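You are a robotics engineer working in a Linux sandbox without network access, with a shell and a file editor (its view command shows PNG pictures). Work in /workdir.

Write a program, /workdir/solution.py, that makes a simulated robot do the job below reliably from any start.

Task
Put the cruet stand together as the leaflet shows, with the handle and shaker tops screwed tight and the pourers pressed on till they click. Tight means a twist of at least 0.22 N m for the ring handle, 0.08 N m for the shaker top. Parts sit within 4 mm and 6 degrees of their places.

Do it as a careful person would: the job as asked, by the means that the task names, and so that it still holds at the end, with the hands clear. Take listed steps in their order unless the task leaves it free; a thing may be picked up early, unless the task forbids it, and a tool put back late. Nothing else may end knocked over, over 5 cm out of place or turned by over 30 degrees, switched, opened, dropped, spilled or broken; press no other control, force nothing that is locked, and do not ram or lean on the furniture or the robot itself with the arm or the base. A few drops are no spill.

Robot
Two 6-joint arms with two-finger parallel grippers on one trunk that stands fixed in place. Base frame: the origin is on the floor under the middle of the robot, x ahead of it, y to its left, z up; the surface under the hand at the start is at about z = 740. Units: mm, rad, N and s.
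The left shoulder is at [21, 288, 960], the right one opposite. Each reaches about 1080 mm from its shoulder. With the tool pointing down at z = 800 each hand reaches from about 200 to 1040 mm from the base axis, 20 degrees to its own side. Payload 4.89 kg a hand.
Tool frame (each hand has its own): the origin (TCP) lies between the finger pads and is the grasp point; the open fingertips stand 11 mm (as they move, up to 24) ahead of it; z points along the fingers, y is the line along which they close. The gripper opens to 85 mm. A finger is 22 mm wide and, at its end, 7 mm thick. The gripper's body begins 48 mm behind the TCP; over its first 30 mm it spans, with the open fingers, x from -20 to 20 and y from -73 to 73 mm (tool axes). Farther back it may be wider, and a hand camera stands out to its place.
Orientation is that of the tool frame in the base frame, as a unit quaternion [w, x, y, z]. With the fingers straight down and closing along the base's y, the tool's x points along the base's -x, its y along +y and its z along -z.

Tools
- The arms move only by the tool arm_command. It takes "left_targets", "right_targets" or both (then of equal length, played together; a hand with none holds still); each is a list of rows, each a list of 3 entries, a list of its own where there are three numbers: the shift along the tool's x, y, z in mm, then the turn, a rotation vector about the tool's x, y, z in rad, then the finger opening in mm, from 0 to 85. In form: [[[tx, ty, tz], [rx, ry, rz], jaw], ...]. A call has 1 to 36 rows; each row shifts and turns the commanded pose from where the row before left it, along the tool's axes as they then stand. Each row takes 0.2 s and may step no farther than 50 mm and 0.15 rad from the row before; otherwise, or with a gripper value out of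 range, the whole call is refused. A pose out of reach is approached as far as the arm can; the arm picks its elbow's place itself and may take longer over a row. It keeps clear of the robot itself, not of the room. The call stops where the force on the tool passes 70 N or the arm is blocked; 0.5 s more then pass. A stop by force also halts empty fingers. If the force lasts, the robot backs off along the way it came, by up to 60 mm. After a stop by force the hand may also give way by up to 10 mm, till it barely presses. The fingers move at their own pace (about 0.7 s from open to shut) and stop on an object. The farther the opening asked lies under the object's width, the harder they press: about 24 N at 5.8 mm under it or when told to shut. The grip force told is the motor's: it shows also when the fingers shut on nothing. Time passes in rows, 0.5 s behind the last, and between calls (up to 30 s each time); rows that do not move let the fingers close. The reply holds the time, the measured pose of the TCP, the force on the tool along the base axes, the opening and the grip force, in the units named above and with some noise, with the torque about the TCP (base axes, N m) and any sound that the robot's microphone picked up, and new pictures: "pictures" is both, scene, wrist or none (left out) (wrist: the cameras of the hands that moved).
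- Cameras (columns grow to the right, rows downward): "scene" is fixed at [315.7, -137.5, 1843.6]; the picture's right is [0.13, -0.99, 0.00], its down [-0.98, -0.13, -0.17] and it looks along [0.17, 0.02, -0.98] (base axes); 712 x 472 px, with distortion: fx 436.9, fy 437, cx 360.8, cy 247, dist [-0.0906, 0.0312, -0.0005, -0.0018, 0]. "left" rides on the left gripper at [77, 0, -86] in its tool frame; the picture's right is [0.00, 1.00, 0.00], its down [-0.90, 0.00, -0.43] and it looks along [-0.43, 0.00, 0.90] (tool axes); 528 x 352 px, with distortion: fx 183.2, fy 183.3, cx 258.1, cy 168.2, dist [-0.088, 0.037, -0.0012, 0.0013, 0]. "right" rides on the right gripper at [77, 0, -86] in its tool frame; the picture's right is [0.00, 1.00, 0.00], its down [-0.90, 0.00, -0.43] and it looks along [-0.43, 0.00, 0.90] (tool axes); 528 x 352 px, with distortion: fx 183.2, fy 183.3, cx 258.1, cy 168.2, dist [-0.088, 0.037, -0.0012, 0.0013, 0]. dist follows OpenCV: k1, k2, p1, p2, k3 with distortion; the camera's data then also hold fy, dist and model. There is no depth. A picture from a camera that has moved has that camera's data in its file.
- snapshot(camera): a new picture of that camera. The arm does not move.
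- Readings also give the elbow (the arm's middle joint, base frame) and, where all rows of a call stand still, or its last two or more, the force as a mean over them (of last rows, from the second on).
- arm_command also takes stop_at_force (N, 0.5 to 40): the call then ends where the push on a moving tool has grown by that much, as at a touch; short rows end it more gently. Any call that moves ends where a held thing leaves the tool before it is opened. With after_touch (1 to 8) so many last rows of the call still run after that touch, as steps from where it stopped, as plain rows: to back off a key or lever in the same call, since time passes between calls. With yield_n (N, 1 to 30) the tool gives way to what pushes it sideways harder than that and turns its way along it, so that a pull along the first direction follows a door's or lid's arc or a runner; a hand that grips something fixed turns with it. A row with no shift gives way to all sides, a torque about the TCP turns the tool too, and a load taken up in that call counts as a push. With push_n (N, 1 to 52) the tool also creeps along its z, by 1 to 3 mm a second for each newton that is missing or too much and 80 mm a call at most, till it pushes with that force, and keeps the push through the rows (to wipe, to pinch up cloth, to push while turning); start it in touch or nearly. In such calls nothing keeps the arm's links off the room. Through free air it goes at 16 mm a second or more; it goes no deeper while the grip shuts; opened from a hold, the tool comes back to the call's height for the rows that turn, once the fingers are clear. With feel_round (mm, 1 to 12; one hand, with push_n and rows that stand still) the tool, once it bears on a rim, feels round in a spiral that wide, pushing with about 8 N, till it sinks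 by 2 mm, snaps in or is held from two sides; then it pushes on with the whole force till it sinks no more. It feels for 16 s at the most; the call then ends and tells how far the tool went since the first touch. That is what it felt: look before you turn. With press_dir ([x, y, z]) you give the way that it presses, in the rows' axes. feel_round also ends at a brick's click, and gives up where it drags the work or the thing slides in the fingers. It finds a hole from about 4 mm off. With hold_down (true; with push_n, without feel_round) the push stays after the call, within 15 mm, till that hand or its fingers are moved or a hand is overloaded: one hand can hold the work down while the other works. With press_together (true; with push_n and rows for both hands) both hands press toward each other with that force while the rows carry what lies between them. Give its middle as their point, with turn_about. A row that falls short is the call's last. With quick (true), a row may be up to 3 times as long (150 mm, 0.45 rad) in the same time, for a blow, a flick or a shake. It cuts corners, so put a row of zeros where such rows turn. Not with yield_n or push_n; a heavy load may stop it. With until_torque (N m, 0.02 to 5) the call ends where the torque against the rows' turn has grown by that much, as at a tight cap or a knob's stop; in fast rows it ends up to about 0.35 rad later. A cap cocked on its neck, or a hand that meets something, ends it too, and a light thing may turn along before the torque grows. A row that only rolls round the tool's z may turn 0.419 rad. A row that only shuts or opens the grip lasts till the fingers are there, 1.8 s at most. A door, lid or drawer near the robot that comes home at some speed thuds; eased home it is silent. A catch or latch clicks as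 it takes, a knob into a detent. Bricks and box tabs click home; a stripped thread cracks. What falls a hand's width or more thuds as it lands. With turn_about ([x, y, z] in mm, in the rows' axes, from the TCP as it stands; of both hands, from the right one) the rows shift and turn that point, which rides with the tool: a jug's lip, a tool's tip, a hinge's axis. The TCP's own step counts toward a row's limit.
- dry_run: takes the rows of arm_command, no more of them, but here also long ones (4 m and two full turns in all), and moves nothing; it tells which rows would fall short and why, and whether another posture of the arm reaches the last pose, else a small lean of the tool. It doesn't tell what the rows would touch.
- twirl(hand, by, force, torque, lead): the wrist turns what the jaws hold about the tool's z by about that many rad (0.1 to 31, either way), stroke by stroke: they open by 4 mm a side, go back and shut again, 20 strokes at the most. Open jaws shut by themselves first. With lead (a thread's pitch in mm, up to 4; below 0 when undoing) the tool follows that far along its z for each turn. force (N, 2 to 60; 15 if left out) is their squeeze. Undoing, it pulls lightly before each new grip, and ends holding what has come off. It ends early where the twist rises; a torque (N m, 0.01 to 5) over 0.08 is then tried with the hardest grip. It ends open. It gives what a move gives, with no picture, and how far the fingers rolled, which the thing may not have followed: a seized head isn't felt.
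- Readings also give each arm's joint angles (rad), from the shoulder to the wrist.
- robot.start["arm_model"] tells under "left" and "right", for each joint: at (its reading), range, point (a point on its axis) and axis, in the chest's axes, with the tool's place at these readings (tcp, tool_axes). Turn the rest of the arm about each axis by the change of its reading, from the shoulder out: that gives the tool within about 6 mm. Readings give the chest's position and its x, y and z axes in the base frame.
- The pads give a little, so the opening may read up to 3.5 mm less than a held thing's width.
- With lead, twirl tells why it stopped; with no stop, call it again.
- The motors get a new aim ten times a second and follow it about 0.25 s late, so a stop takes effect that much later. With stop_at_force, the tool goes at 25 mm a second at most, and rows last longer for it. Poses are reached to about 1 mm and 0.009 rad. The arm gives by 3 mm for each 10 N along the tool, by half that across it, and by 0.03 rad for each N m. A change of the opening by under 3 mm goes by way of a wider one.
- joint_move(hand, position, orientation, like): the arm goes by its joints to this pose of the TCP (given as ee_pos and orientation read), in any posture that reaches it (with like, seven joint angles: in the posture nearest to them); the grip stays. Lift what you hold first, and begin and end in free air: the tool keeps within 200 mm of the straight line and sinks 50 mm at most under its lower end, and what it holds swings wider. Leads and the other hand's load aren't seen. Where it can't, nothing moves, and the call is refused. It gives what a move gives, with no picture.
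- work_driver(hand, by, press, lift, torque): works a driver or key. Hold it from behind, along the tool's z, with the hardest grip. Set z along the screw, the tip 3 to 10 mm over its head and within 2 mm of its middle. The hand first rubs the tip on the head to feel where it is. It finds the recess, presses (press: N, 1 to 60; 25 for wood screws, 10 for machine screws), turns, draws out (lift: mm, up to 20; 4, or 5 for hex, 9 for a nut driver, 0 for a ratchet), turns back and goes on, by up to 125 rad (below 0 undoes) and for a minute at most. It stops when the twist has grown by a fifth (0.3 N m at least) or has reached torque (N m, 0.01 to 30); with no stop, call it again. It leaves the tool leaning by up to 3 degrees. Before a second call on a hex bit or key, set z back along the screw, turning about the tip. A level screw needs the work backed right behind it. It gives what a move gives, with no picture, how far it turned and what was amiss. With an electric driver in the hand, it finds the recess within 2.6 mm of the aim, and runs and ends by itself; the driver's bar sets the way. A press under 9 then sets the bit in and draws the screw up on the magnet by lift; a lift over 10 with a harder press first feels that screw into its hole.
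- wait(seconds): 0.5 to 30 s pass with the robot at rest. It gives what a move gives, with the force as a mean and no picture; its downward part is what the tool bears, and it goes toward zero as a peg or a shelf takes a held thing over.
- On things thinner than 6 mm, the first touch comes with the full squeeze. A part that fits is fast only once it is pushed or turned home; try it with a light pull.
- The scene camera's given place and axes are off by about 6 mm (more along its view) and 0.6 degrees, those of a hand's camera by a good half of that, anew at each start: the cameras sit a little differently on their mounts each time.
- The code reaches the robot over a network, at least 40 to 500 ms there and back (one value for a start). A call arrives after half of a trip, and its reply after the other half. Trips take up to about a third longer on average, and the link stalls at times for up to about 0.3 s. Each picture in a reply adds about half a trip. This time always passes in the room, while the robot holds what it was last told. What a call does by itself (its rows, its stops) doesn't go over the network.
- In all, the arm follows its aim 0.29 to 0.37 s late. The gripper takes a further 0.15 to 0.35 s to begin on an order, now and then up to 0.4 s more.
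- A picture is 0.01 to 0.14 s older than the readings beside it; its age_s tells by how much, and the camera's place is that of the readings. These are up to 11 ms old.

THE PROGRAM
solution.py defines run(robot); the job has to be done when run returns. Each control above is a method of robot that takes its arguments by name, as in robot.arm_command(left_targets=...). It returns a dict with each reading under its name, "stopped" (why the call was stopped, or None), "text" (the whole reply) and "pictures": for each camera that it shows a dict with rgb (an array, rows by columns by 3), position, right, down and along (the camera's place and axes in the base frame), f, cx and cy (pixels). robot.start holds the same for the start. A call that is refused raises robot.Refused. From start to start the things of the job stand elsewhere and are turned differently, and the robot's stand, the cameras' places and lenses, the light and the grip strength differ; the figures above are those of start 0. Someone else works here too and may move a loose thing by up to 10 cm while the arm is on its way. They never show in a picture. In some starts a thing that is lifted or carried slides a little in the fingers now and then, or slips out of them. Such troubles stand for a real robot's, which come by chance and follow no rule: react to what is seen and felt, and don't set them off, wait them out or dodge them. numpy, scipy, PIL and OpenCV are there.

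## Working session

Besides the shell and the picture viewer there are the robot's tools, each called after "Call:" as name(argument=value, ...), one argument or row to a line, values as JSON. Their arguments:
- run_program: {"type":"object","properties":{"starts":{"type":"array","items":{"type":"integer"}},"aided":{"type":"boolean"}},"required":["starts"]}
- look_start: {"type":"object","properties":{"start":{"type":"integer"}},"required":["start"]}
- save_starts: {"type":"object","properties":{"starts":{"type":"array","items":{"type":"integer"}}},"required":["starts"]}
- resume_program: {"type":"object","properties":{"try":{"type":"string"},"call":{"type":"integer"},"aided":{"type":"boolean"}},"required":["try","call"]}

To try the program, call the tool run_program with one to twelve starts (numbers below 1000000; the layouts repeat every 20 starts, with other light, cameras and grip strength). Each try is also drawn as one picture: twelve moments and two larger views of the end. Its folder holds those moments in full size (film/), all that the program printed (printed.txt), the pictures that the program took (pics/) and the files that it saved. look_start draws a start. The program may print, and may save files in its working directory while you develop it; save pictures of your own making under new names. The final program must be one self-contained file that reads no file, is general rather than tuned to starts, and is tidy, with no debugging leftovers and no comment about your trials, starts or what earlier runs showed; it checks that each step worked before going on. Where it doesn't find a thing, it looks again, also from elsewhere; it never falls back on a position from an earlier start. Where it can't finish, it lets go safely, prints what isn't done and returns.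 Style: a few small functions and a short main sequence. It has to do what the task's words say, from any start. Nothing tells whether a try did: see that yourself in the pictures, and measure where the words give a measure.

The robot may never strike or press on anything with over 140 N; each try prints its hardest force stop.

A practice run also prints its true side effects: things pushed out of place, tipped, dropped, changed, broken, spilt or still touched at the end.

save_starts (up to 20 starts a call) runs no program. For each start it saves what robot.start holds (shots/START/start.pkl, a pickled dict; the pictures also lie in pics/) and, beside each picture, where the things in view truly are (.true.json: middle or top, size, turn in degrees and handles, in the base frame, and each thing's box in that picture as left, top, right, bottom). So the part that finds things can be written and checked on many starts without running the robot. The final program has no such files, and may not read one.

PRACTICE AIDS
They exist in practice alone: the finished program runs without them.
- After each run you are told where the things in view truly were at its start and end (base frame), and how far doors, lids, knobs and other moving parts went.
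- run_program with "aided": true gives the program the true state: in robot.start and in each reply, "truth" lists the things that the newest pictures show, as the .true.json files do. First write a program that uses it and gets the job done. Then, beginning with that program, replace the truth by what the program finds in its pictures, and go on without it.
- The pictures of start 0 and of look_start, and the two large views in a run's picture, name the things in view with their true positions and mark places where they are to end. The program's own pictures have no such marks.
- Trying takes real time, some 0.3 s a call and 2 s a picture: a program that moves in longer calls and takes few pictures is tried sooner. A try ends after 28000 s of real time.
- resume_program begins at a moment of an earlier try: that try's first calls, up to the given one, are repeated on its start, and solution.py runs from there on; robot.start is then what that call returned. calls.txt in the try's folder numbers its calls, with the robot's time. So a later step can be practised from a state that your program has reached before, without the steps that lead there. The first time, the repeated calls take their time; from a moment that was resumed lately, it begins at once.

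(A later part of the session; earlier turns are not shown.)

View /workdir/tmp/g0.png

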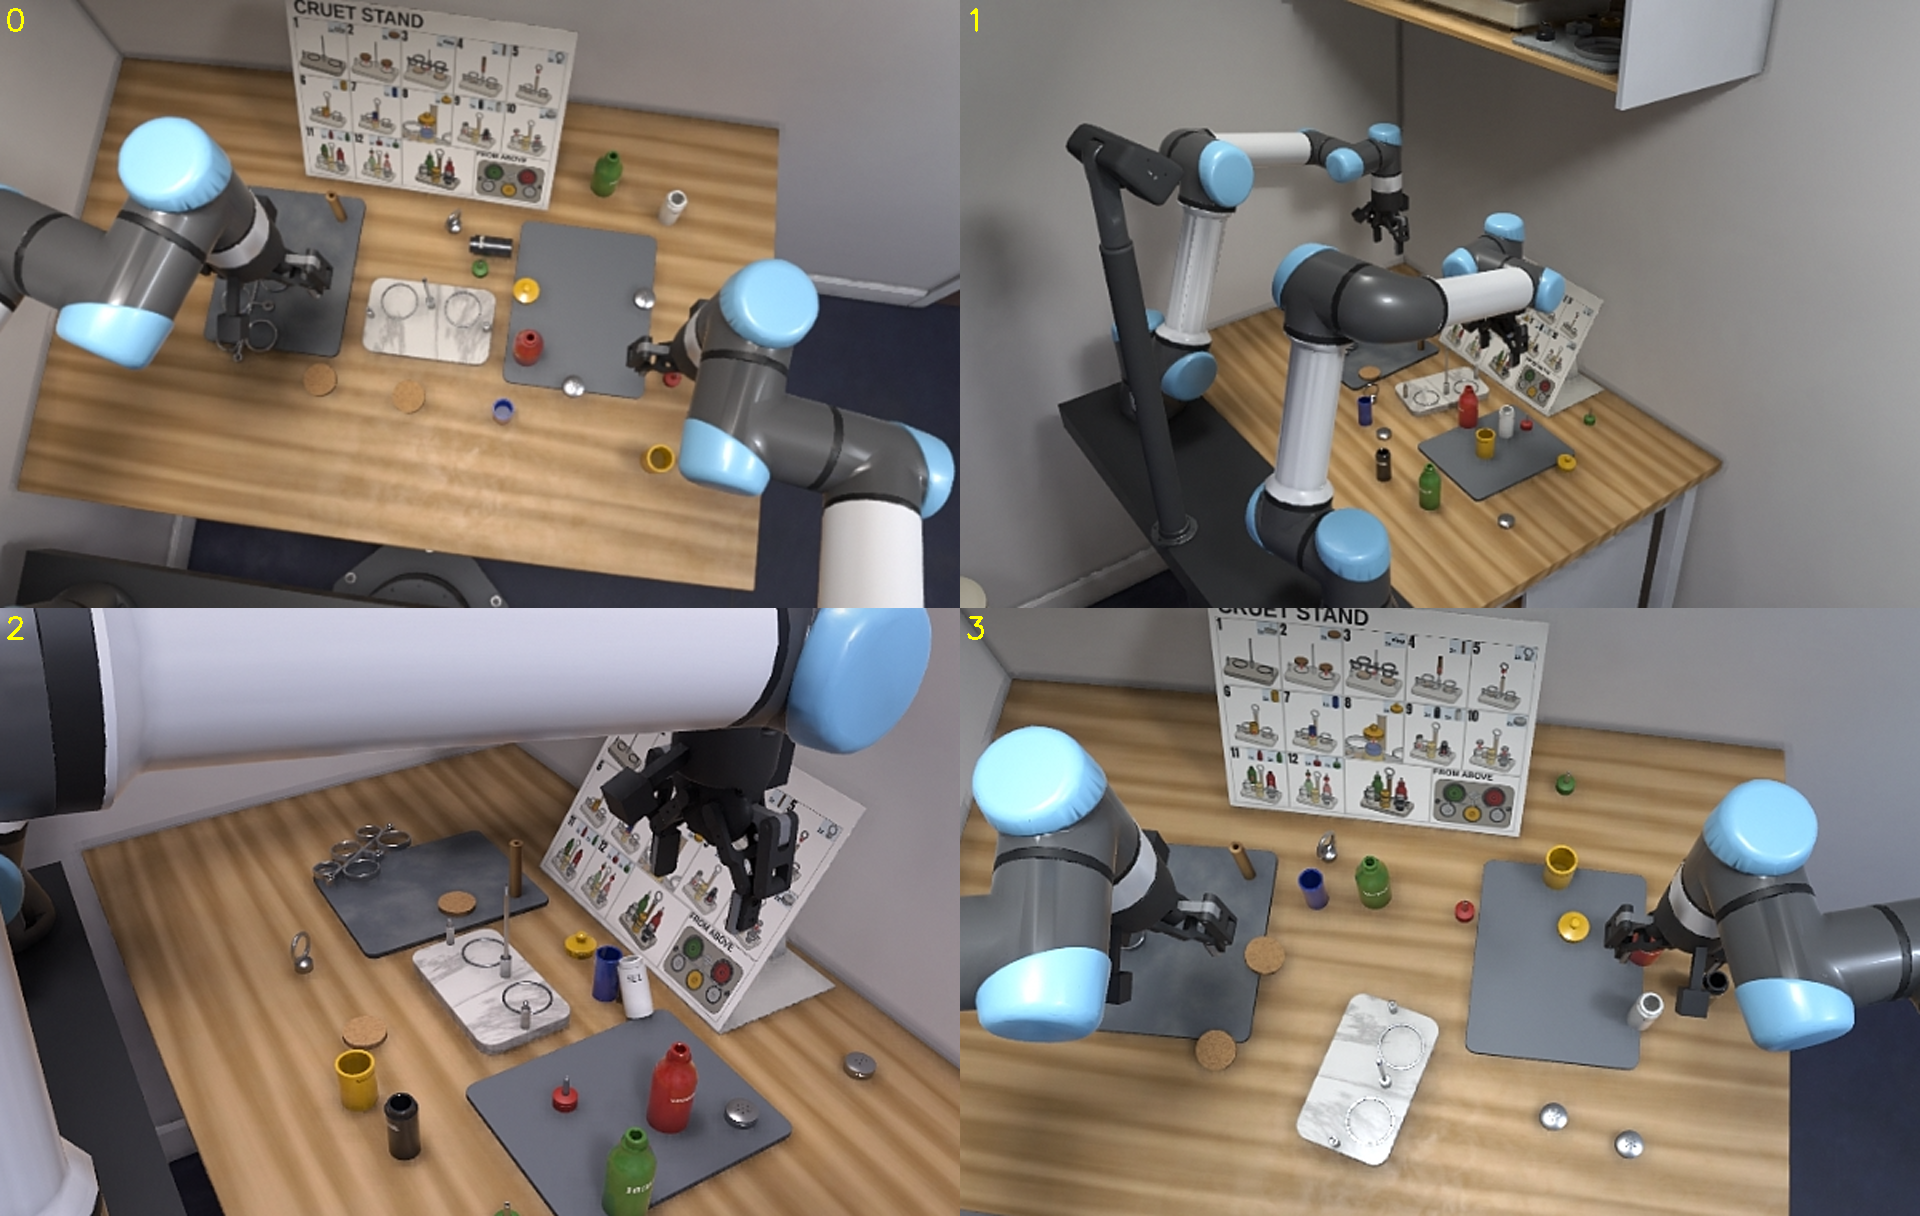

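View /workdir/tmp/g1.png

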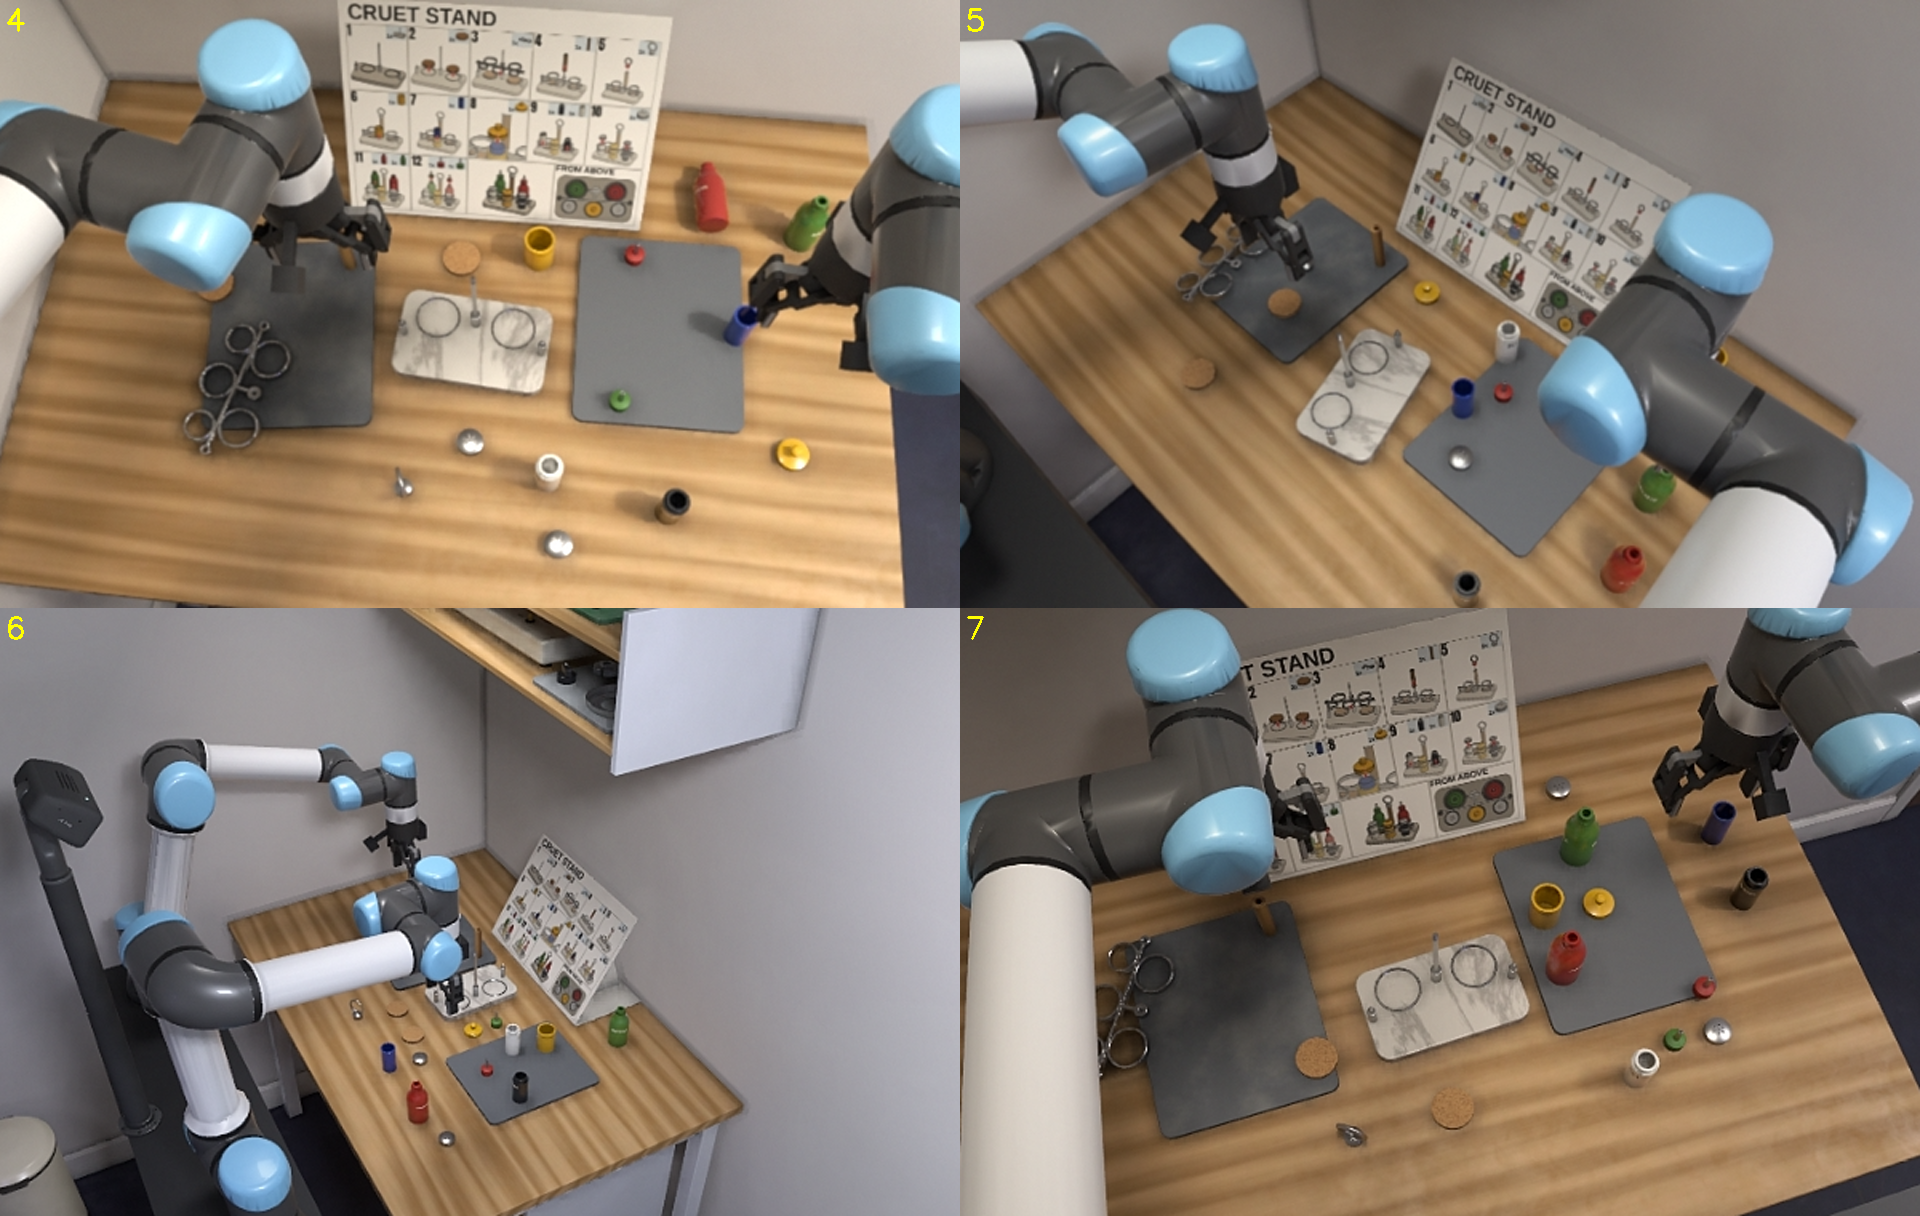

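```bash
cd /workdir; cat > tmp/tr.py <<'E'
import json
def truth(i):
    out=[];seen=[]
    for c in ['scene','left','right']:
        for t in json.load(open(f'/workdir/shots/{i}/pics/000_{c}.true.json'))['things']:
            k=(t['name'],tuple(t['centre']))
            if k in seen: continue
            seen.append(k); out.append(t)
    return out
E
python3 -c "
import sys; sys.path.insert(0,'tmp')
from tr import *
import numpy as np, collections
R=collections.defaultdict(list)
for i in range(20):
    T=truth(i)
    b=T[0]; g=[t for t in T if t['name']=='ring gallery'][0]
    print(i,'base',b['centre'][:2],b['yaw'],'gal',g['centre'],g['yaw'],g['tilt'],'|',[(t['name'],t['tilt'],t['centre']) for t in T[2:] if t['tilt']>0])
    for t in T: R[t['name']].append(t['centre'])
    for a in range(len(T)):
        for c in range(a):
            d=np.hypot(*(np.array(T[a]['centre'][:2])-T[c]['centre'][:2]))
            if d<62: print('      close',T[a]['name'],T[c]['name'],round(d))
for k,v in R.items(): print(k,len(v),np.min(v,0),np.max(v,0))
"
```

```text
0 base [609.0, -6.0] -90.0 gal [603.0, 288.0, 754.0] 177.0 0 | [('black pepper shaker', 90, [748.0, -89.0, 757.0])]
      close green pourer black pepper shaker 40
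1 base [657.0, 113.0] 167.0 gal [576.0, 485.0, 754.0] 84.0 0 | [('yellow pot lid', 15, [704.0, -271.0, 759.0])]
      close red pourer white salt shaker 54
2 base [586.0, 50.0] -90.0 gal [576.0, 423.0, 753.0] -141.0 6 | [('white salt shaker', 26, [723.0, -65.0, 778.0])]
      close blue pot liner white salt shaker 43
3 base [426.0, 184.0] 165.0 gal [562.0, 600.0, 752.0] -52.0 5 | [('cork coaster', 18, [577.0, 347.0, 752.0]), ('cork coaster', 14, [440.0, 388.0, 750.0])]
4 base [625.0, 5.0] -95.0 gal [532.0, 315.0, 754.0] 165.0 0 | [('red vinegar cruet', 90, [879.0, -318.0, 763.0])]
5 base [572.0, 107.0] 14.0 gal [591.0, 467.0, 754.0] -167.0 9 | []
6 base [738.0, 90.0] -178.0 gal [751.0, 386.0, 754.0] -88.0 0 | []
      close green pourer yellow pot lid 61
7 base [568.0, 91.0] -88.0 gal [672.0, 493.0, 753.0] 150.0 6 | []
8 base [638.0, 9.0] -90.0 gal [652.0, 365.0, 754.0] -76.0 0 | [('shaker top', 18, [515.0, -353.0, 752.0])]
9 base [504.0, -5.0] -86.0 gal [534.0, 401.0, 754.0] 35.0 0 | [('red vinegar cruet', 89, [827.0, -277.0, 764.0]), ('blue pot liner', 90, [426.0, -159.0, 756.0])]
10 base [736.0, 150.0] -90.0 gal [784.0, 448.0, 754.0] -21.0 0 | [('cork coaster', 11, [853.0, 282.0, 749.0]), ('cork coaster', 14, [610.0, 393.0, 751.0]), ('yellow mustard pot', 15, [929.0, -126.0, 771.0])]
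      close cork coaster wooden stem 59
11 base [596.0, 143.0] -93.0 gal [560.0, 515.0, 754.0] 25.0 7 | []
12 base [636.0, 50.0] -90.0 gal [651.0, 478.0, 752.0] 145.0 5 | []
      close red pourer green pourer 50
13 base [732.0, 121.0] -9.0 gal [682.0, 513.0, 754.0] 30.0 0 | []
14 base [647.0, 191.0] -92.0 gal [588.0, 521.0, 754.0] 148.0 0 | [('cork coaster', 14, [788.0, 468.0, 750.0]), ('green pourer', 112, [703.0, -194.0, 750.0])]
      close ring handle wooden stem 60
      close green pourer red vinegar cruet 43
15 base [447.0, 101.0] -99.0 gal [553.0, 425.0, 754.0] 36.0 0 | [('cork coaster', 12, [447.0, 272.0, 750.0])]
16 base [617.0, 146.0] -91.0 gal [558.0, 572.0, 752.0] -134.0 6 | []
17 base [643.0, -2.0] -101.0 gal [775.0, 317.0, 754.0] 175.0 0 | [('red vinegar cruet', 90, [883.0, -242.0, 763.0])]
      close yellow mustard pot red vinegar cruet 45
      close shaker top blue pot liner 60
18 base [754.0, 150.0] -91.0 gal [709.0, 589.0, 752.0] 148.0 5 | [('ring handle', 102, [589.0, 286.0, 748.0])]
19 base [649.0, 147.0] -30.0 gal [680.0, 529.0, 754.0] 133.0 0 | []
marble cruet base 20 [426.  -6. 816.] [754. 191. 816.]
ring gallery 20 [532. 288. 752.] [784. 600. 754.]
wooden stem 20 [694. 168. 791.] [865. 399. 791.]
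cork coaster 39 [381. -24. 744.] [880. 468. 753.]
green oil cruet 20 [ 363. -451.  791.] [963. 211. 800.]
red vinegar cruet 20 [ 400. -346.  763.] [885.  -2. 800.]
white salt shaker 20 [ 399. -470.  775.] [862.  86. 784.]
black pepper shaker 20 [ 367. -350.  757.] [873. 231. 784.]
yellow mustard pot 20 [ 374. -390.  767.] [951.  98. 776.]
blue pot liner 20 [ 426. -353.  756.] [926. 291. 781.]
yellow pot lid 20 [ 393. -428.  754.] [938. 171. 763.]
ring handle 20 [ 348. -110.  748.] [851. 356. 777.]
green pourer 20 [ 401. -324.  750.] [976. 181. 769.]
red pourer 20 [ 417. -424.  760.] [792. 212. 769.]
shaker top 21 [ 360. -424.  747.] [888. 123. 756.]
```

View /workdir/tmp/g2.png

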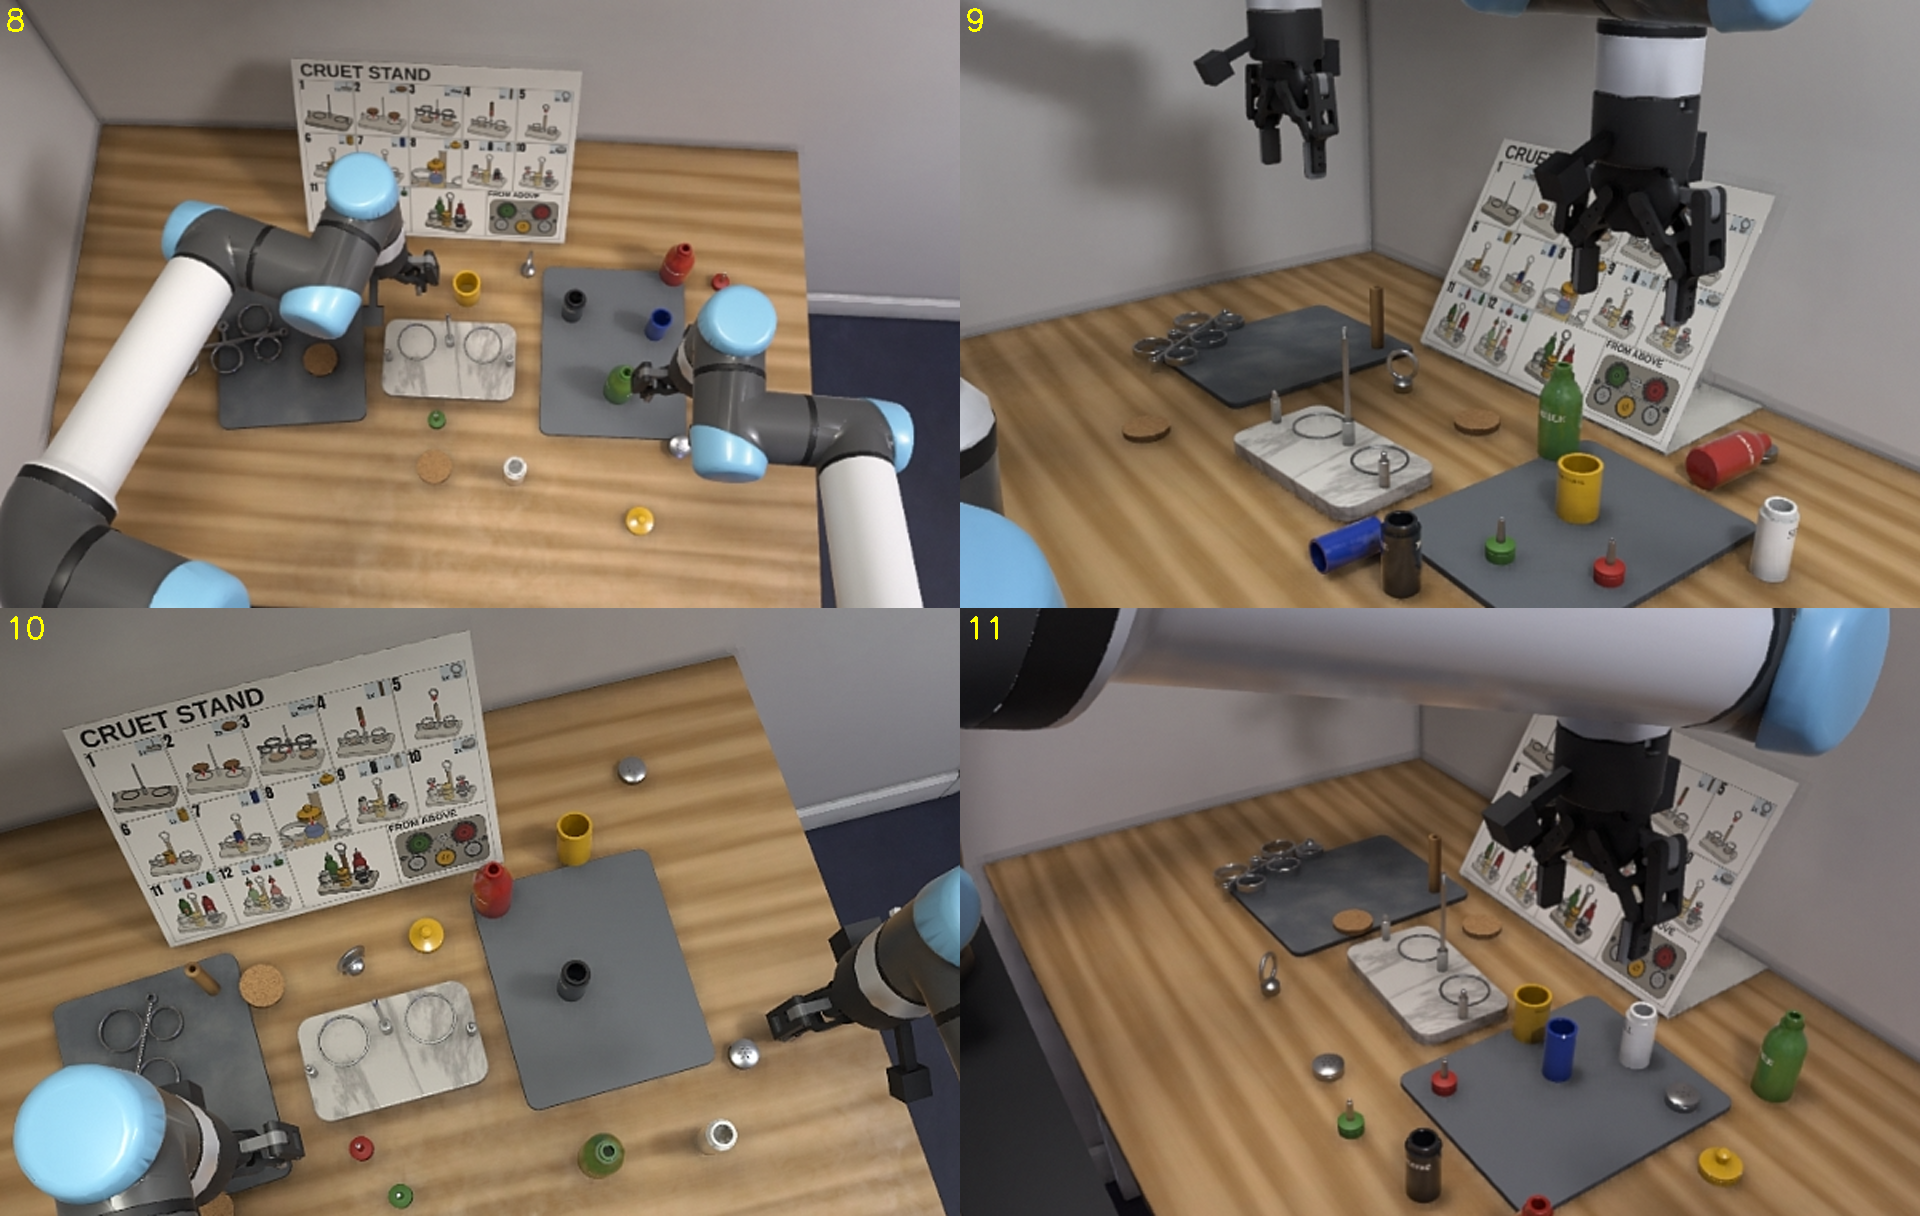

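View /workdir/tmp/g3.png

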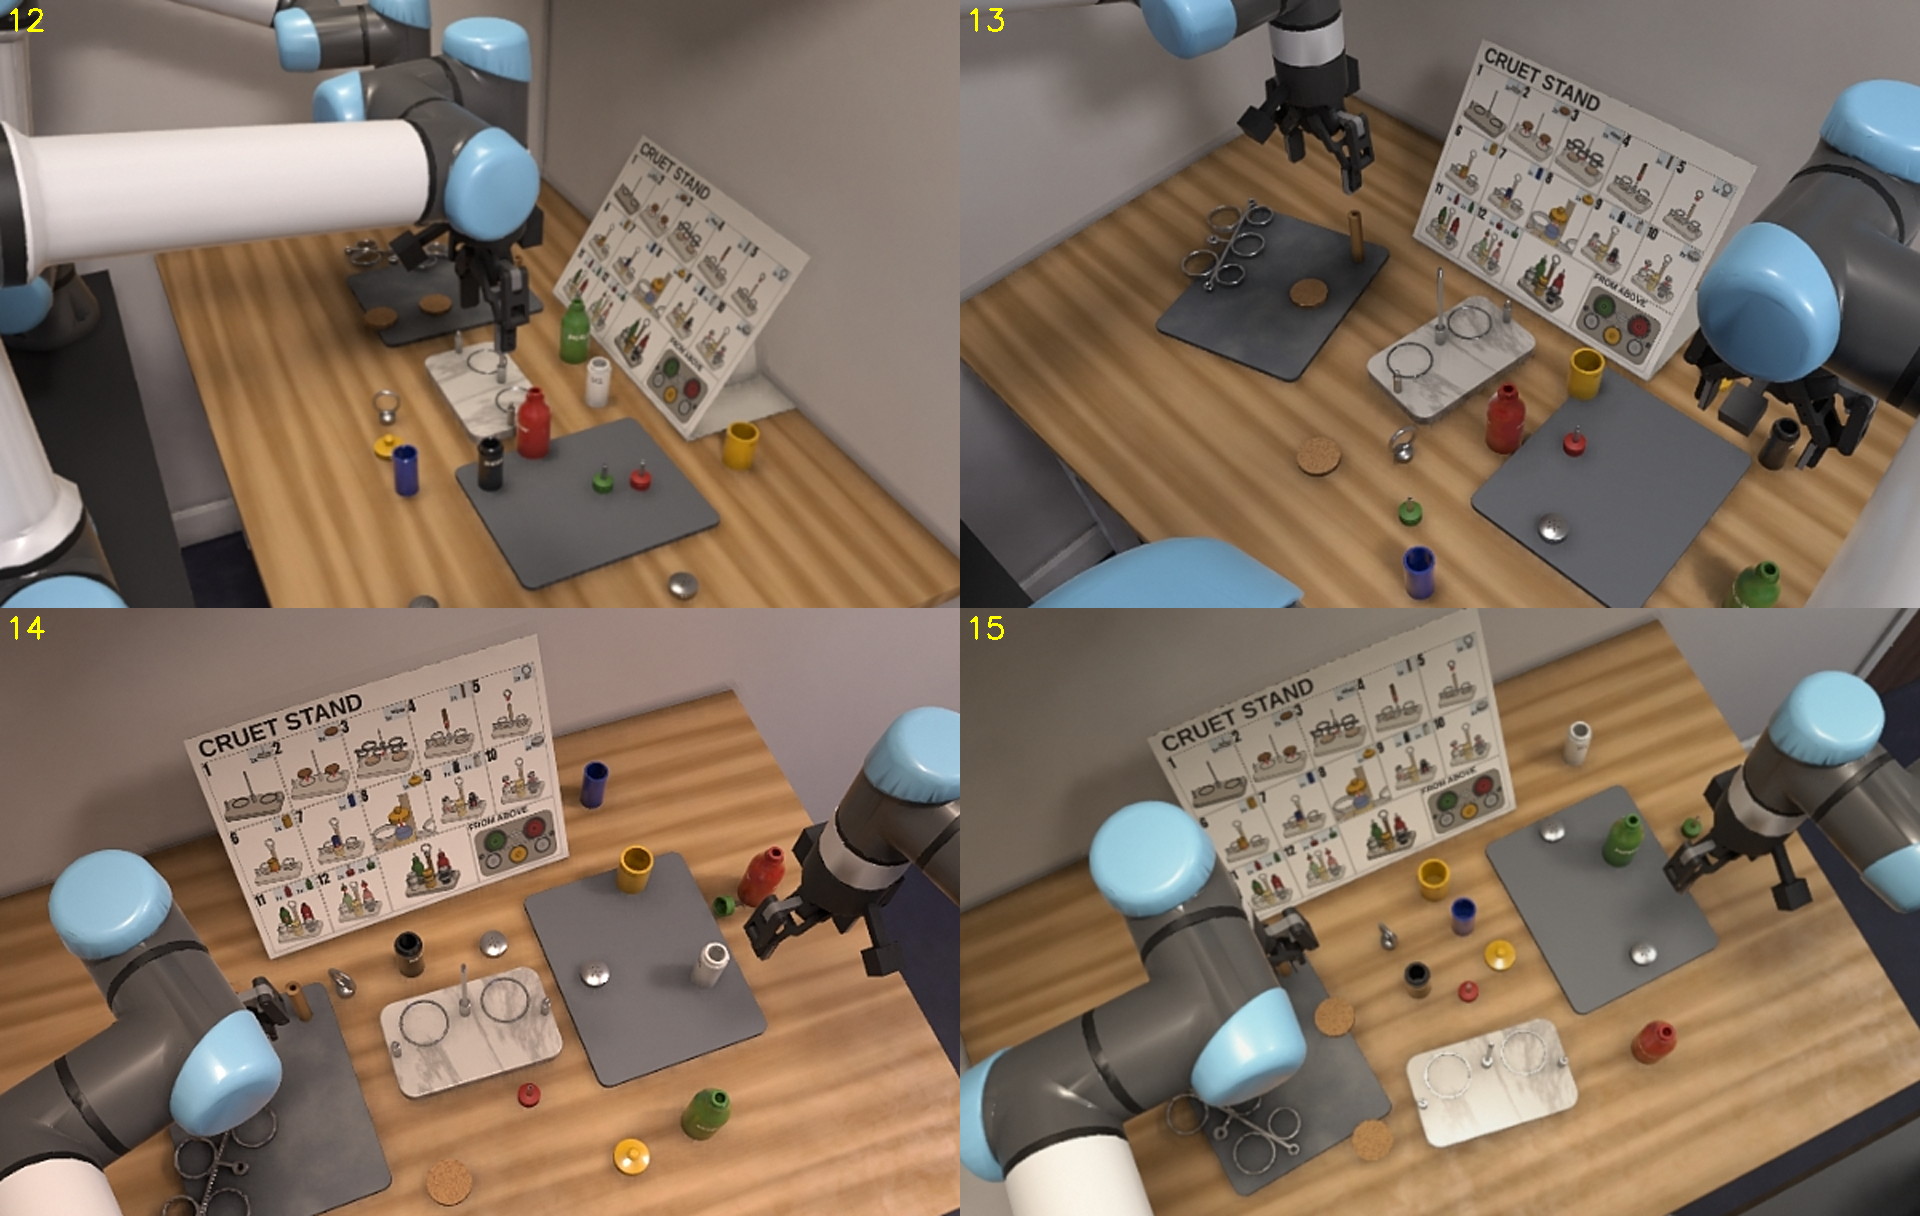

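View /workdir/tmp/g4.png

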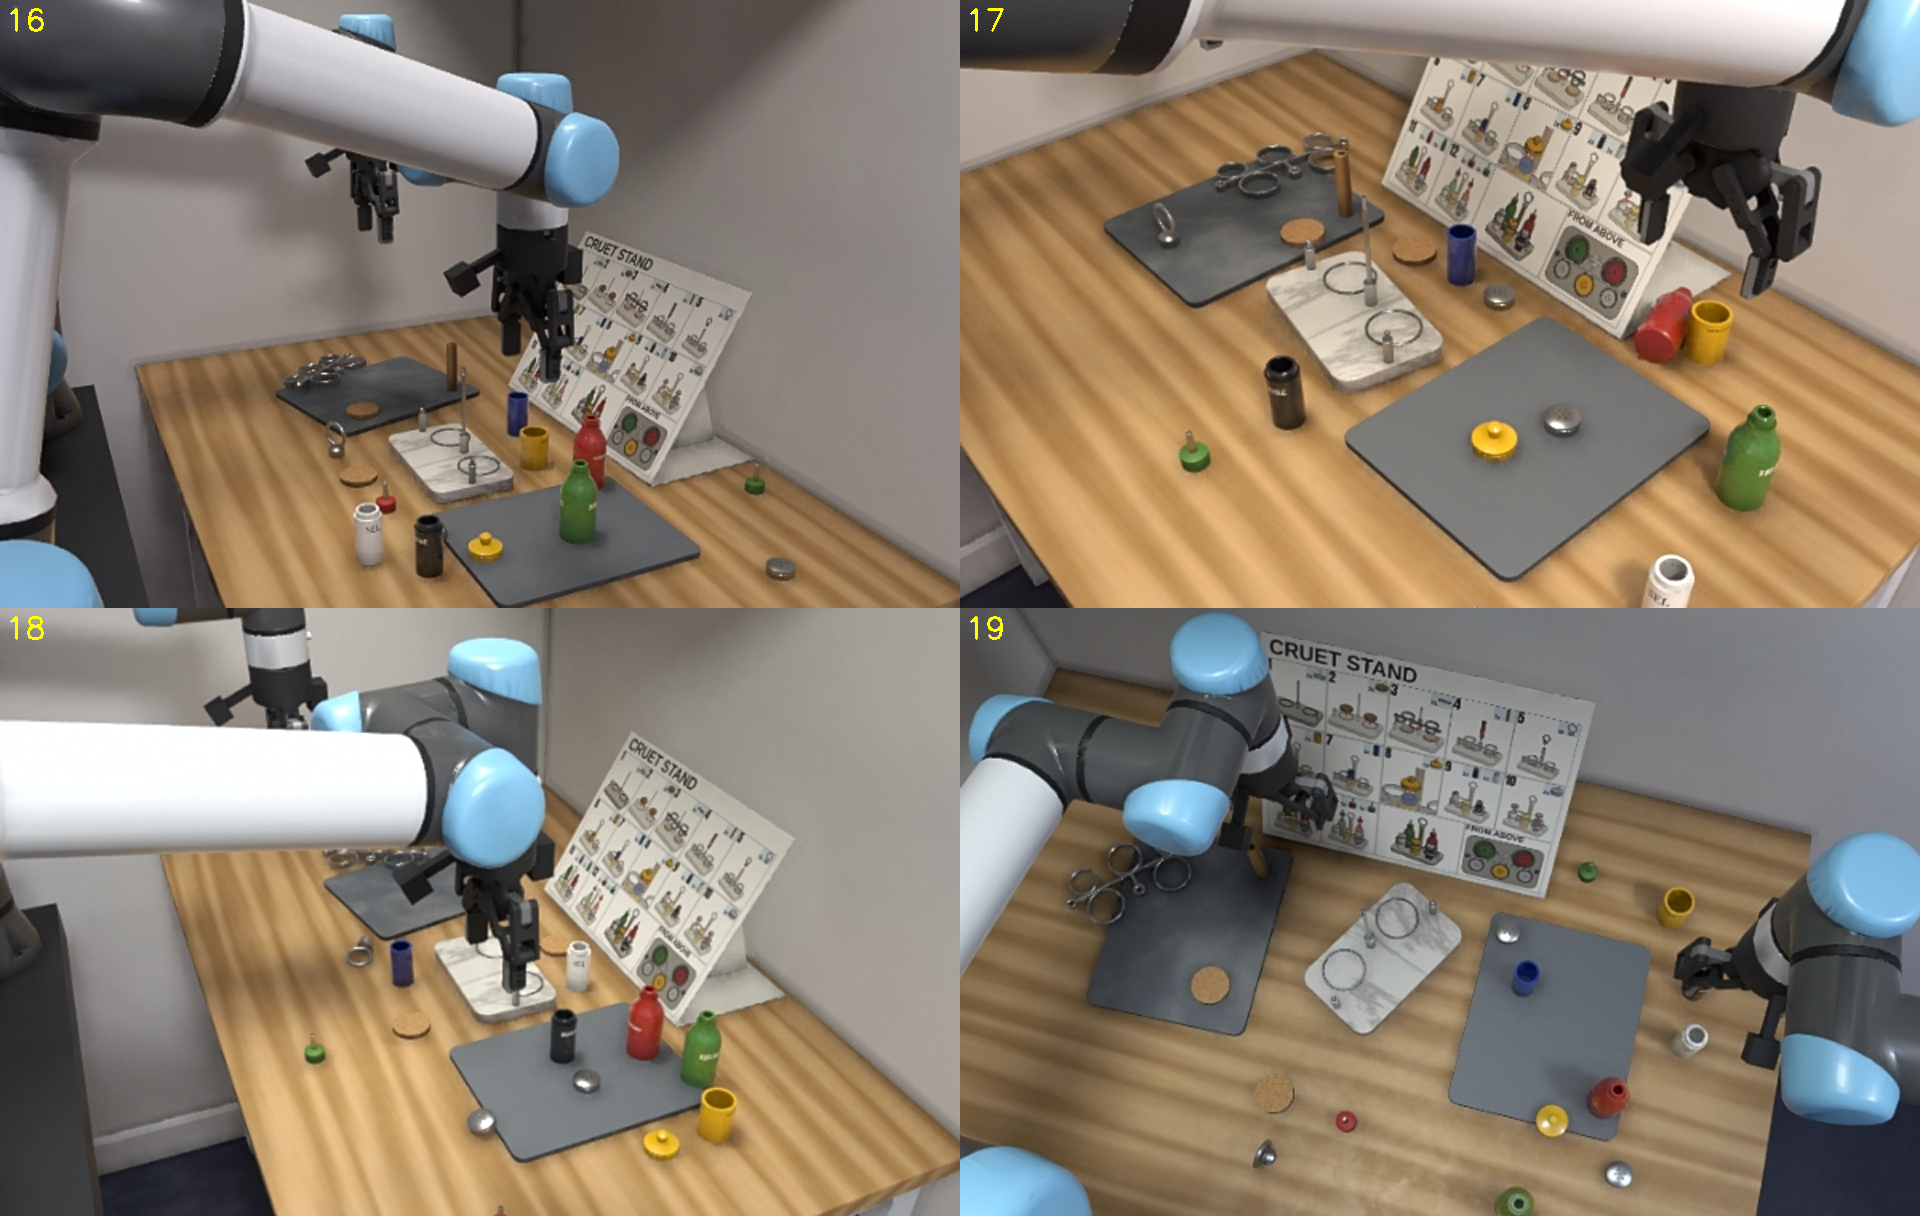

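```bash
cd /workdir; mkdir -p dev; cat > dev/exlib.py <<'E'
import numpy as np, pickle, time, cv2
from scipy.spatial.transform import Rotation as Rot
np.set_printoptions(precision=2, suppress=True, linewidth=200)
def rot(axis, deg): return Rot.from_euler(axis, deg, degrees=True).as_matrix()
DOWN=np.diag([-1.,1,-1])
def down(yaw=0,pitch=0): return rot('z',yaw)@rot('y',-pitch)@DOWN
CAM=np.array([77.,0,-86]); ALONG=np.array([-0.4305,0,0.9026])
LOG=[]
class Arm:
    def __init__(s,robot,side,state):
        s.robot,s.side,s.st=robot,side,state; s.jaw=85.
    def r(s,k): return s.st['r'][s.side+'_'+k]
    @property
    def p(s): return np.array(s.r('ee_pos'),float)
    @property
    def R(s):
        q=s.r('orientation'); return Rot.from_quat([q[1],q[2],q[3],q[0]]).as_matrix()
    def call(s,rows,**kw):
        r=s.robot.arm_command(**{s.side+'_targets':rows},**kw); s.st['r']=r
        if r['pictures']: LOG.append(r)
        if r['stopped']: print('  stopped:',r['stopped'])
        return r
    def move(s,p=None,R=None,jaw=None,step=45,**kw):
        p0,R0=s.p,s.R
        p=p0 if p is None else np.array(p,float); R=R0 if R is None else R
        if jaw is not None: s.jaw=float(jaw)
        w=Rot.from_matrix(R0.T@R).as_rotvec()
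        n=max(1,int(np.ceil(max(np.linalg.norm(p-p0)/step,np.linalg.norm(w)/0.14))))
        rows=[[list((R0@Rot.from_rotvec(w*i/n).as_matrix()).T@(p-p0)/n),list(w/n),s.jaw] for i in range(n)]
        while len(rows)>36:
            s.call(rows[:36]); rows=rows[36:]
        r=s.call(rows,**kw)
        return r
    def look(s,target,dist,yaw,pitch,**kw):
        R=down(yaw,pitch); p=np.array(target)-R@ALONG*dist-R@CAM
        r=s.move(p,R,pictures='wrist',**kw)
        print(len(LOG)-1,'look',np.array(target),'want',p,'got',s.p,'rot err',Rot.from_matrix(R.T@s.R).as_rotvec()*57.3,'t',r['time'])
        return r
def setup(robot):
    st={'r':robot.start}; LOG.append(robot.start)
    return Arm(robot,'left',st),Arm(robot,'right',st)
def save(): pickle.dump(LOG,open('log.pkl','wb'))
E
cat > dev/ex1.py <<'E'
def run(robot):
    L,Rr=setup(robot)
    t0=time.time()
    try:
        Rr.move([450,-450,1100])
        L.move([600,100,1100])
        # leaflet
        for y in (170,50,-60):
            L.look([930,y,930],190,0,30)
            L.look([870,y,820],190,0,20)
        print(L.st['r']['text'])
        L.move([609,0,1050],down())
        for yaw in (0,60,-60):
            L.look([609,-6,780],260,yaw,0)
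            L.move(L.p+[0,0,60])
        L.move([603,288,1000],down())
        L.look([603,288,754],170,0,-20)
        L.look([603,288,754],170,90,-20)
        L.look([603,288,754],170,90,10)
        L.look([603,288,754],170,0,10)
        for i in range(3):
            r=L.call([[[0,0,0],[0,0,0],85]]); print(L.p,r['time'])
    finally:
        save(); print('real',time.time()-t0)
E
cat dev/exlib.py dev/ex1.py > solution.py
python3 -c "
import pickle,numpy as np,cv2
s=pickle.load(open('shots/0/start.pkl','rb'));c=s['pictures']['scene']
K=np.array([[c['f'],0,c['cx']],[0,c['fy'],c['cy']],[0,0,1]])
def ray(u,v):
    x,y=cv2.undistortPoints(np.array([[[u,v]]],float),K,np.array(c['dist']))[0,0]
    return c['right']*x+c['down']*y+c['along']
for u,v in [(251.5,109.5),(403,131)]:
    d=ray(u,v); print(c['position']+d*(740-c['position'][2])/d[2])
d=ray(421,20)
for z in (950,1000,1050): print(c['position']+d*(z-c['position'][2])/d[2])
for u,v in [(137,35),(546,80),(531,367),(72,306)]:
    d=ray(u,v); print('table',c['position']+d*(740-c['position'][2])/d[2])
"
```

```text
[849.85043004 237.47886295 740.        ]
[ 840.66314834 -182.72964285  740.        ]
[1027.80953806 -185.30082205  950.        ]
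[ 987.96455496 -182.6262013  1000.        ]
[ 948.11957185 -179.95158055 1050.        ]
table [1045.53625109  619.51771303  740.        ]
table [1055.70317256 -569.39661692  740.        ]
table [ 263.80094801 -573.88387712  740.        ]
table [255.28597573 608.74836165 740.        ]
```

Call:
run_program(
  starts=[0],
  aided=true,
)

```text
start 0: the program ran to its end; ended at 40 s after 23 calls; force stops 0; side effects: none; picture: runs/002_start0/film.png
truly, at the start (base frame, mm): marble cruet base middle [609.0, -6.0, 816.0], turned -90.0 degrees; ring gallery middle [603.0, 288.0, 754.0], turned 177.0 degrees; wooden stem middle [771.0, 168.0, 791.0], turned -90.0 degrees; cork coaster middle [483.0, 10.0, 744.0], turned 8.0 degrees; green oil cruet middle [891.0, -266.0, 791.0], turned -26.0 degrees; cork coaster middle [492.0, 157.0, 744.0], turned 7.0 degrees; red vinegar cruet middle [577.0, -169.0, 800.0], turned -162.0 degrees; white salt shaker middle [848.0, -380.0, 775.0], turned -67.0 degrees; black pepper shaker middle [748.0, -89.0, 757.0], turned -179.0 degrees; yellow mustard pot middle [430.0, -390.0, 767.0], turned -39.0 degrees; blue pot liner middle [473.0, -143.0, 772.0], turned -89.0 degrees; yellow pot lid middle [679.0, -156.0, 763.0], turned -118.0 degrees; ring handle middle [780.0, -23.0, 768.0], turned 148.0 degrees; green pourer middle [710.0, -76.0, 760.0], turned -115.0 degrees; red pourer middle [566.0, -408.0, 760.0], turned 43.0 degrees; shaker top middle [531.0, -249.0, 756.0], turned -18.0 degrees
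truly, at the end (base frame, mm): marble cruet base middle [609.0, -6.0, 816.0], turned -90.0 degrees; ring gallery middle [603.0, 288.0, 754.0], turned 177.0 degrees; wooden stem middle [771.0, 168.0, 791.0], turned -90.0 degrees; cork coaster middle [483.0, 10.0, 744.0], turned 8.0 degrees; green oil cruet middle [891.0, -266.0, 791.0], turned -26.0 degrees; cork coaster middle [492.0, 157.0, 744.0], turned 7.0 degrees; red vinegar cruet middle [577.0, -169.0, 800.0], turned -162.0 degrees; white salt shaker middle [848.0, -380.0, 775.0], turned -67.0 degrees; black pepper shaker middle [748.0, -89.0, 757.0], turned -179.0 degrees; yellow mustard pot middle [430.0, -390.0, 767.0], turned -39.0 degrees; blue pot liner middle [473.0, -143.0, 772.0], turned -89.0 degrees; yellow pot lid middle [679.0, -156.0, 763.0], turned -118.0 degrees; ring handle middle [780.0, -23.0, 768.0], turned 148.0 degrees; green pourer middle [710.0, -76.0, 760.0], turned -115.0 degrees; red pourer middle [566.0, -408.0, 760.0], turned 43.0 degrees; shaker top middle [531.0, -249.0, 756.0], turned -18.0 degrees
1 look [930 170 930] want [ 883.1   170.   1001.64] got [ 883.5  171.6 1001. ] rot err [-0.11  0.2   0.03] t 4.8
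2 look [870 170 820] want [836.25 170.   898.7 ] got [837.2 168.2 898.5] rot err [ 0.09 -0.28 -0.13] t 6.2
3 look [930  50 930] want [ 883.1    50.   1001.64] got [ 882.4   50.5 1001.2] rot err [-0.14  0.09 -0.08] t 7.8
4 look [870  50 820] want [836.25  50.   898.7 ] got [835.6  50.4 899.2] rot err [ 0.36 -0.51  0.05] t 9.2
5 look [930 -60 930] want [ 883.1   -60.   1001.64] got [ 883.   -60.1 1000.8] rot err [0.03 0.45 0.11] t 10.8
6 look [870 -60 820] want [836.25 -60.   898.7 ] got [837.4 -60.4 898.7] rot err [-0.21  0.08  0.15] t 12.3
time: 12.3
left_ee_pos: [837.4, -60.4, 898.7]
left_orientation: [0.173, 0.001, 0.985, 0.002]
left_force: [0.0, 1.3, 0.0]
left_moment: [-0.02, -0.01, 0.0]
left_opening: 85.0
left_finger_force: 0.1
left_joint angles: [0.447, 1.004, 0.0, 0.806, 2.126, 1.721, 0.421]
left_elbow: [380.3, 258.4, 1187.0]
right_ee_pos: [450.6, -449.1, 1099.5]
right_orientation: [0.0, 0.0, 1.0, 0.0]
right_force: [0.5, 0.2, -0.4]
right_moment: [0.0, 0.0, -0.02]
right_opening: 85.3
right_finger_force: 0.0
right_joint angles: [-0.424, -0.293, 0.0, 1.93, 1.635, 1.571, -0.424]
right_elbow: [-50.9, -363.0, 1369.5]
left joints allow a turn about the tool's z of: [3.491, -2.618]
chest position: [0.2, -0.1, 959.9]
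chest axes: [[1.0, 0.0, 0.0], [0.0, 1.0, 0.0], [0.0, 0.0, 1.0]]
7 look [609  -6 780] want [574.07  -6.   928.68] got [573.2  -5.9 929. ] rot err [ 0.    0.23 -0.11] t 15.8
8 look [609  -6 780] want [591.53 -36.25 928.68] got [593.  -36.7 928.1] rot err [-0.03 -0.41 -0.  ] t 19.3
9 look [609  -6 780] want [591.53  24.25 928.68] got [591.5  23.2 928.3] rot err [ 0.4  -0.23 -0.25] t 24.3
10 look [603 288 754] want [629.65 288.   816.07] got [627.9 288.2 815.3] rot err [-0.04  0.28  0.23] t 29.5
11 look [603 288 754] want [603.   314.65 816.07] got [603.3 313.6 816. ] rot err [-0.04 -0.21 -0.25] t 32.7
12 look [603 288 754] want [603.   280.05 821.08] got [603.4 280.9 821.3] rot err [ 0.32  0.1  -0.11] t 34.3
13 look [603 288 754] want [595.05 288.   821.08] got [594.8 288.  821. ] rot err [-0.08  0.13  0.35] t 37.5
[594.8 288.  820.9] 38.5
[594.8 288.  820.9] 39.4
[594.8 288.  820.9] 40.3
real 27.878646850585938
```

```bash
cd /workdir; ls runs/002_start0 runs/002_start0/*/; cat > dev/sheet.py <<'E'
import pickle, cv2, numpy as np, sys, glob
def load(run):
    return pickle.load(open(glob.glob(f'/workdir/runs/{run}*/**/log.pkl',recursive=True)[0],'rb'))
def sheet(ims,cols,name='/workdir/tmp/a.png'):
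    h=max(i.shape[0] for i in ims); w=max(i.shape[1] for i in ims)
    rows=-(-len(ims)//cols); S=np.zeros((rows*h,cols*w,3),np.uint8)
    for k,i in enumerate(ims): S[k//cols*h:k//cols*h+i.shape[0],k%cols*w:k%cols*w+i.shape[1]]=i
    cv2.imwrite(name,S[:,:,::-1])
def up(im,f): return cv2.resize(np.ascontiguousarray(im),None,fx=f,fy=f,interpolation=cv2.INTER_CUBIC)
E
python3 -c "
import sys; sys.path.insert(0,'dev')
from sheet import *
L=load('002')
sheet([up(L[i]['pictures']['left']['rgb'][::-1,::-1][120:352,100:440],2.6) for i in (1,5,2,6)],2)
sheet([up(L[i]['pictures']['left']['rgb'][::-1,::-1],1.7) for i in (7,8,10,12)],2,'tmp/b.png')
print(L[7]['truth'][:2], L[7].keys())
"
```

```text
runs/002_start0:
calls.txt
film
film.png
log.pkl
pics
printed.txt
solution.py

runs/002_start0/film/:
00_0s.png
01_6s.png
02_6s.png
03_12s.png
04_19s.png
05_19s.png
06_26s.png
07_26s.png
08_33s.png
09_39s.png
10_39s.png
11_40s.png

runs/002_start0/pics/:
000_left.json
000_left.png
000_right.json
000_right.png
000_scene.json
000_scene.png
003_left.json
003_left.png
004_left.json
004_left.png
006_left.json
006_left.png
007_left.json
007_left.png
008_left.json
008_left.png
009_left.json
009_left.png
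012_left.json
012_left.png
014_left.json
014_left.png
017_left.json
017_left.png
021_left.json
021_left.png
022_left.json
022_left.png
024_left.json
024_left.png
025_left.json
025_left.png
[{'name': 'marble cruet base', 'centre': [609.0, -6.0, 816.0], 'size': [206.0, 126.0, 153.0], 'yaw': -90.0, 'tilt': 0, 'foot_top_z': [740.0, 893.0]}, {'name': 'ring gallery', 'centre': [603.0, 288.0, 754.0], 'size': [202.0, 107.0, 10.0], 'yaw': 177.0, 'tilt': 0, 'foot_top_z': [749.0, 759.0]}] dict_keys(['stopped', 'text', 'time', 'left_ee_pos', 'left_orientation', 'left_force', 'left_moment', 'left_opening', 'left_finger_force', 'left_joint angles', 'left_elbow', 'right_ee_pos', 'right_orientation', 'right_force', 'right_moment', 'right_opening', 'right_finger_force', 'right_joint angles', 'right_elbow', "left joints allow a turn about the tool's z of", 'chest position', 'chest axes', 'truth', 'pictures'])
```

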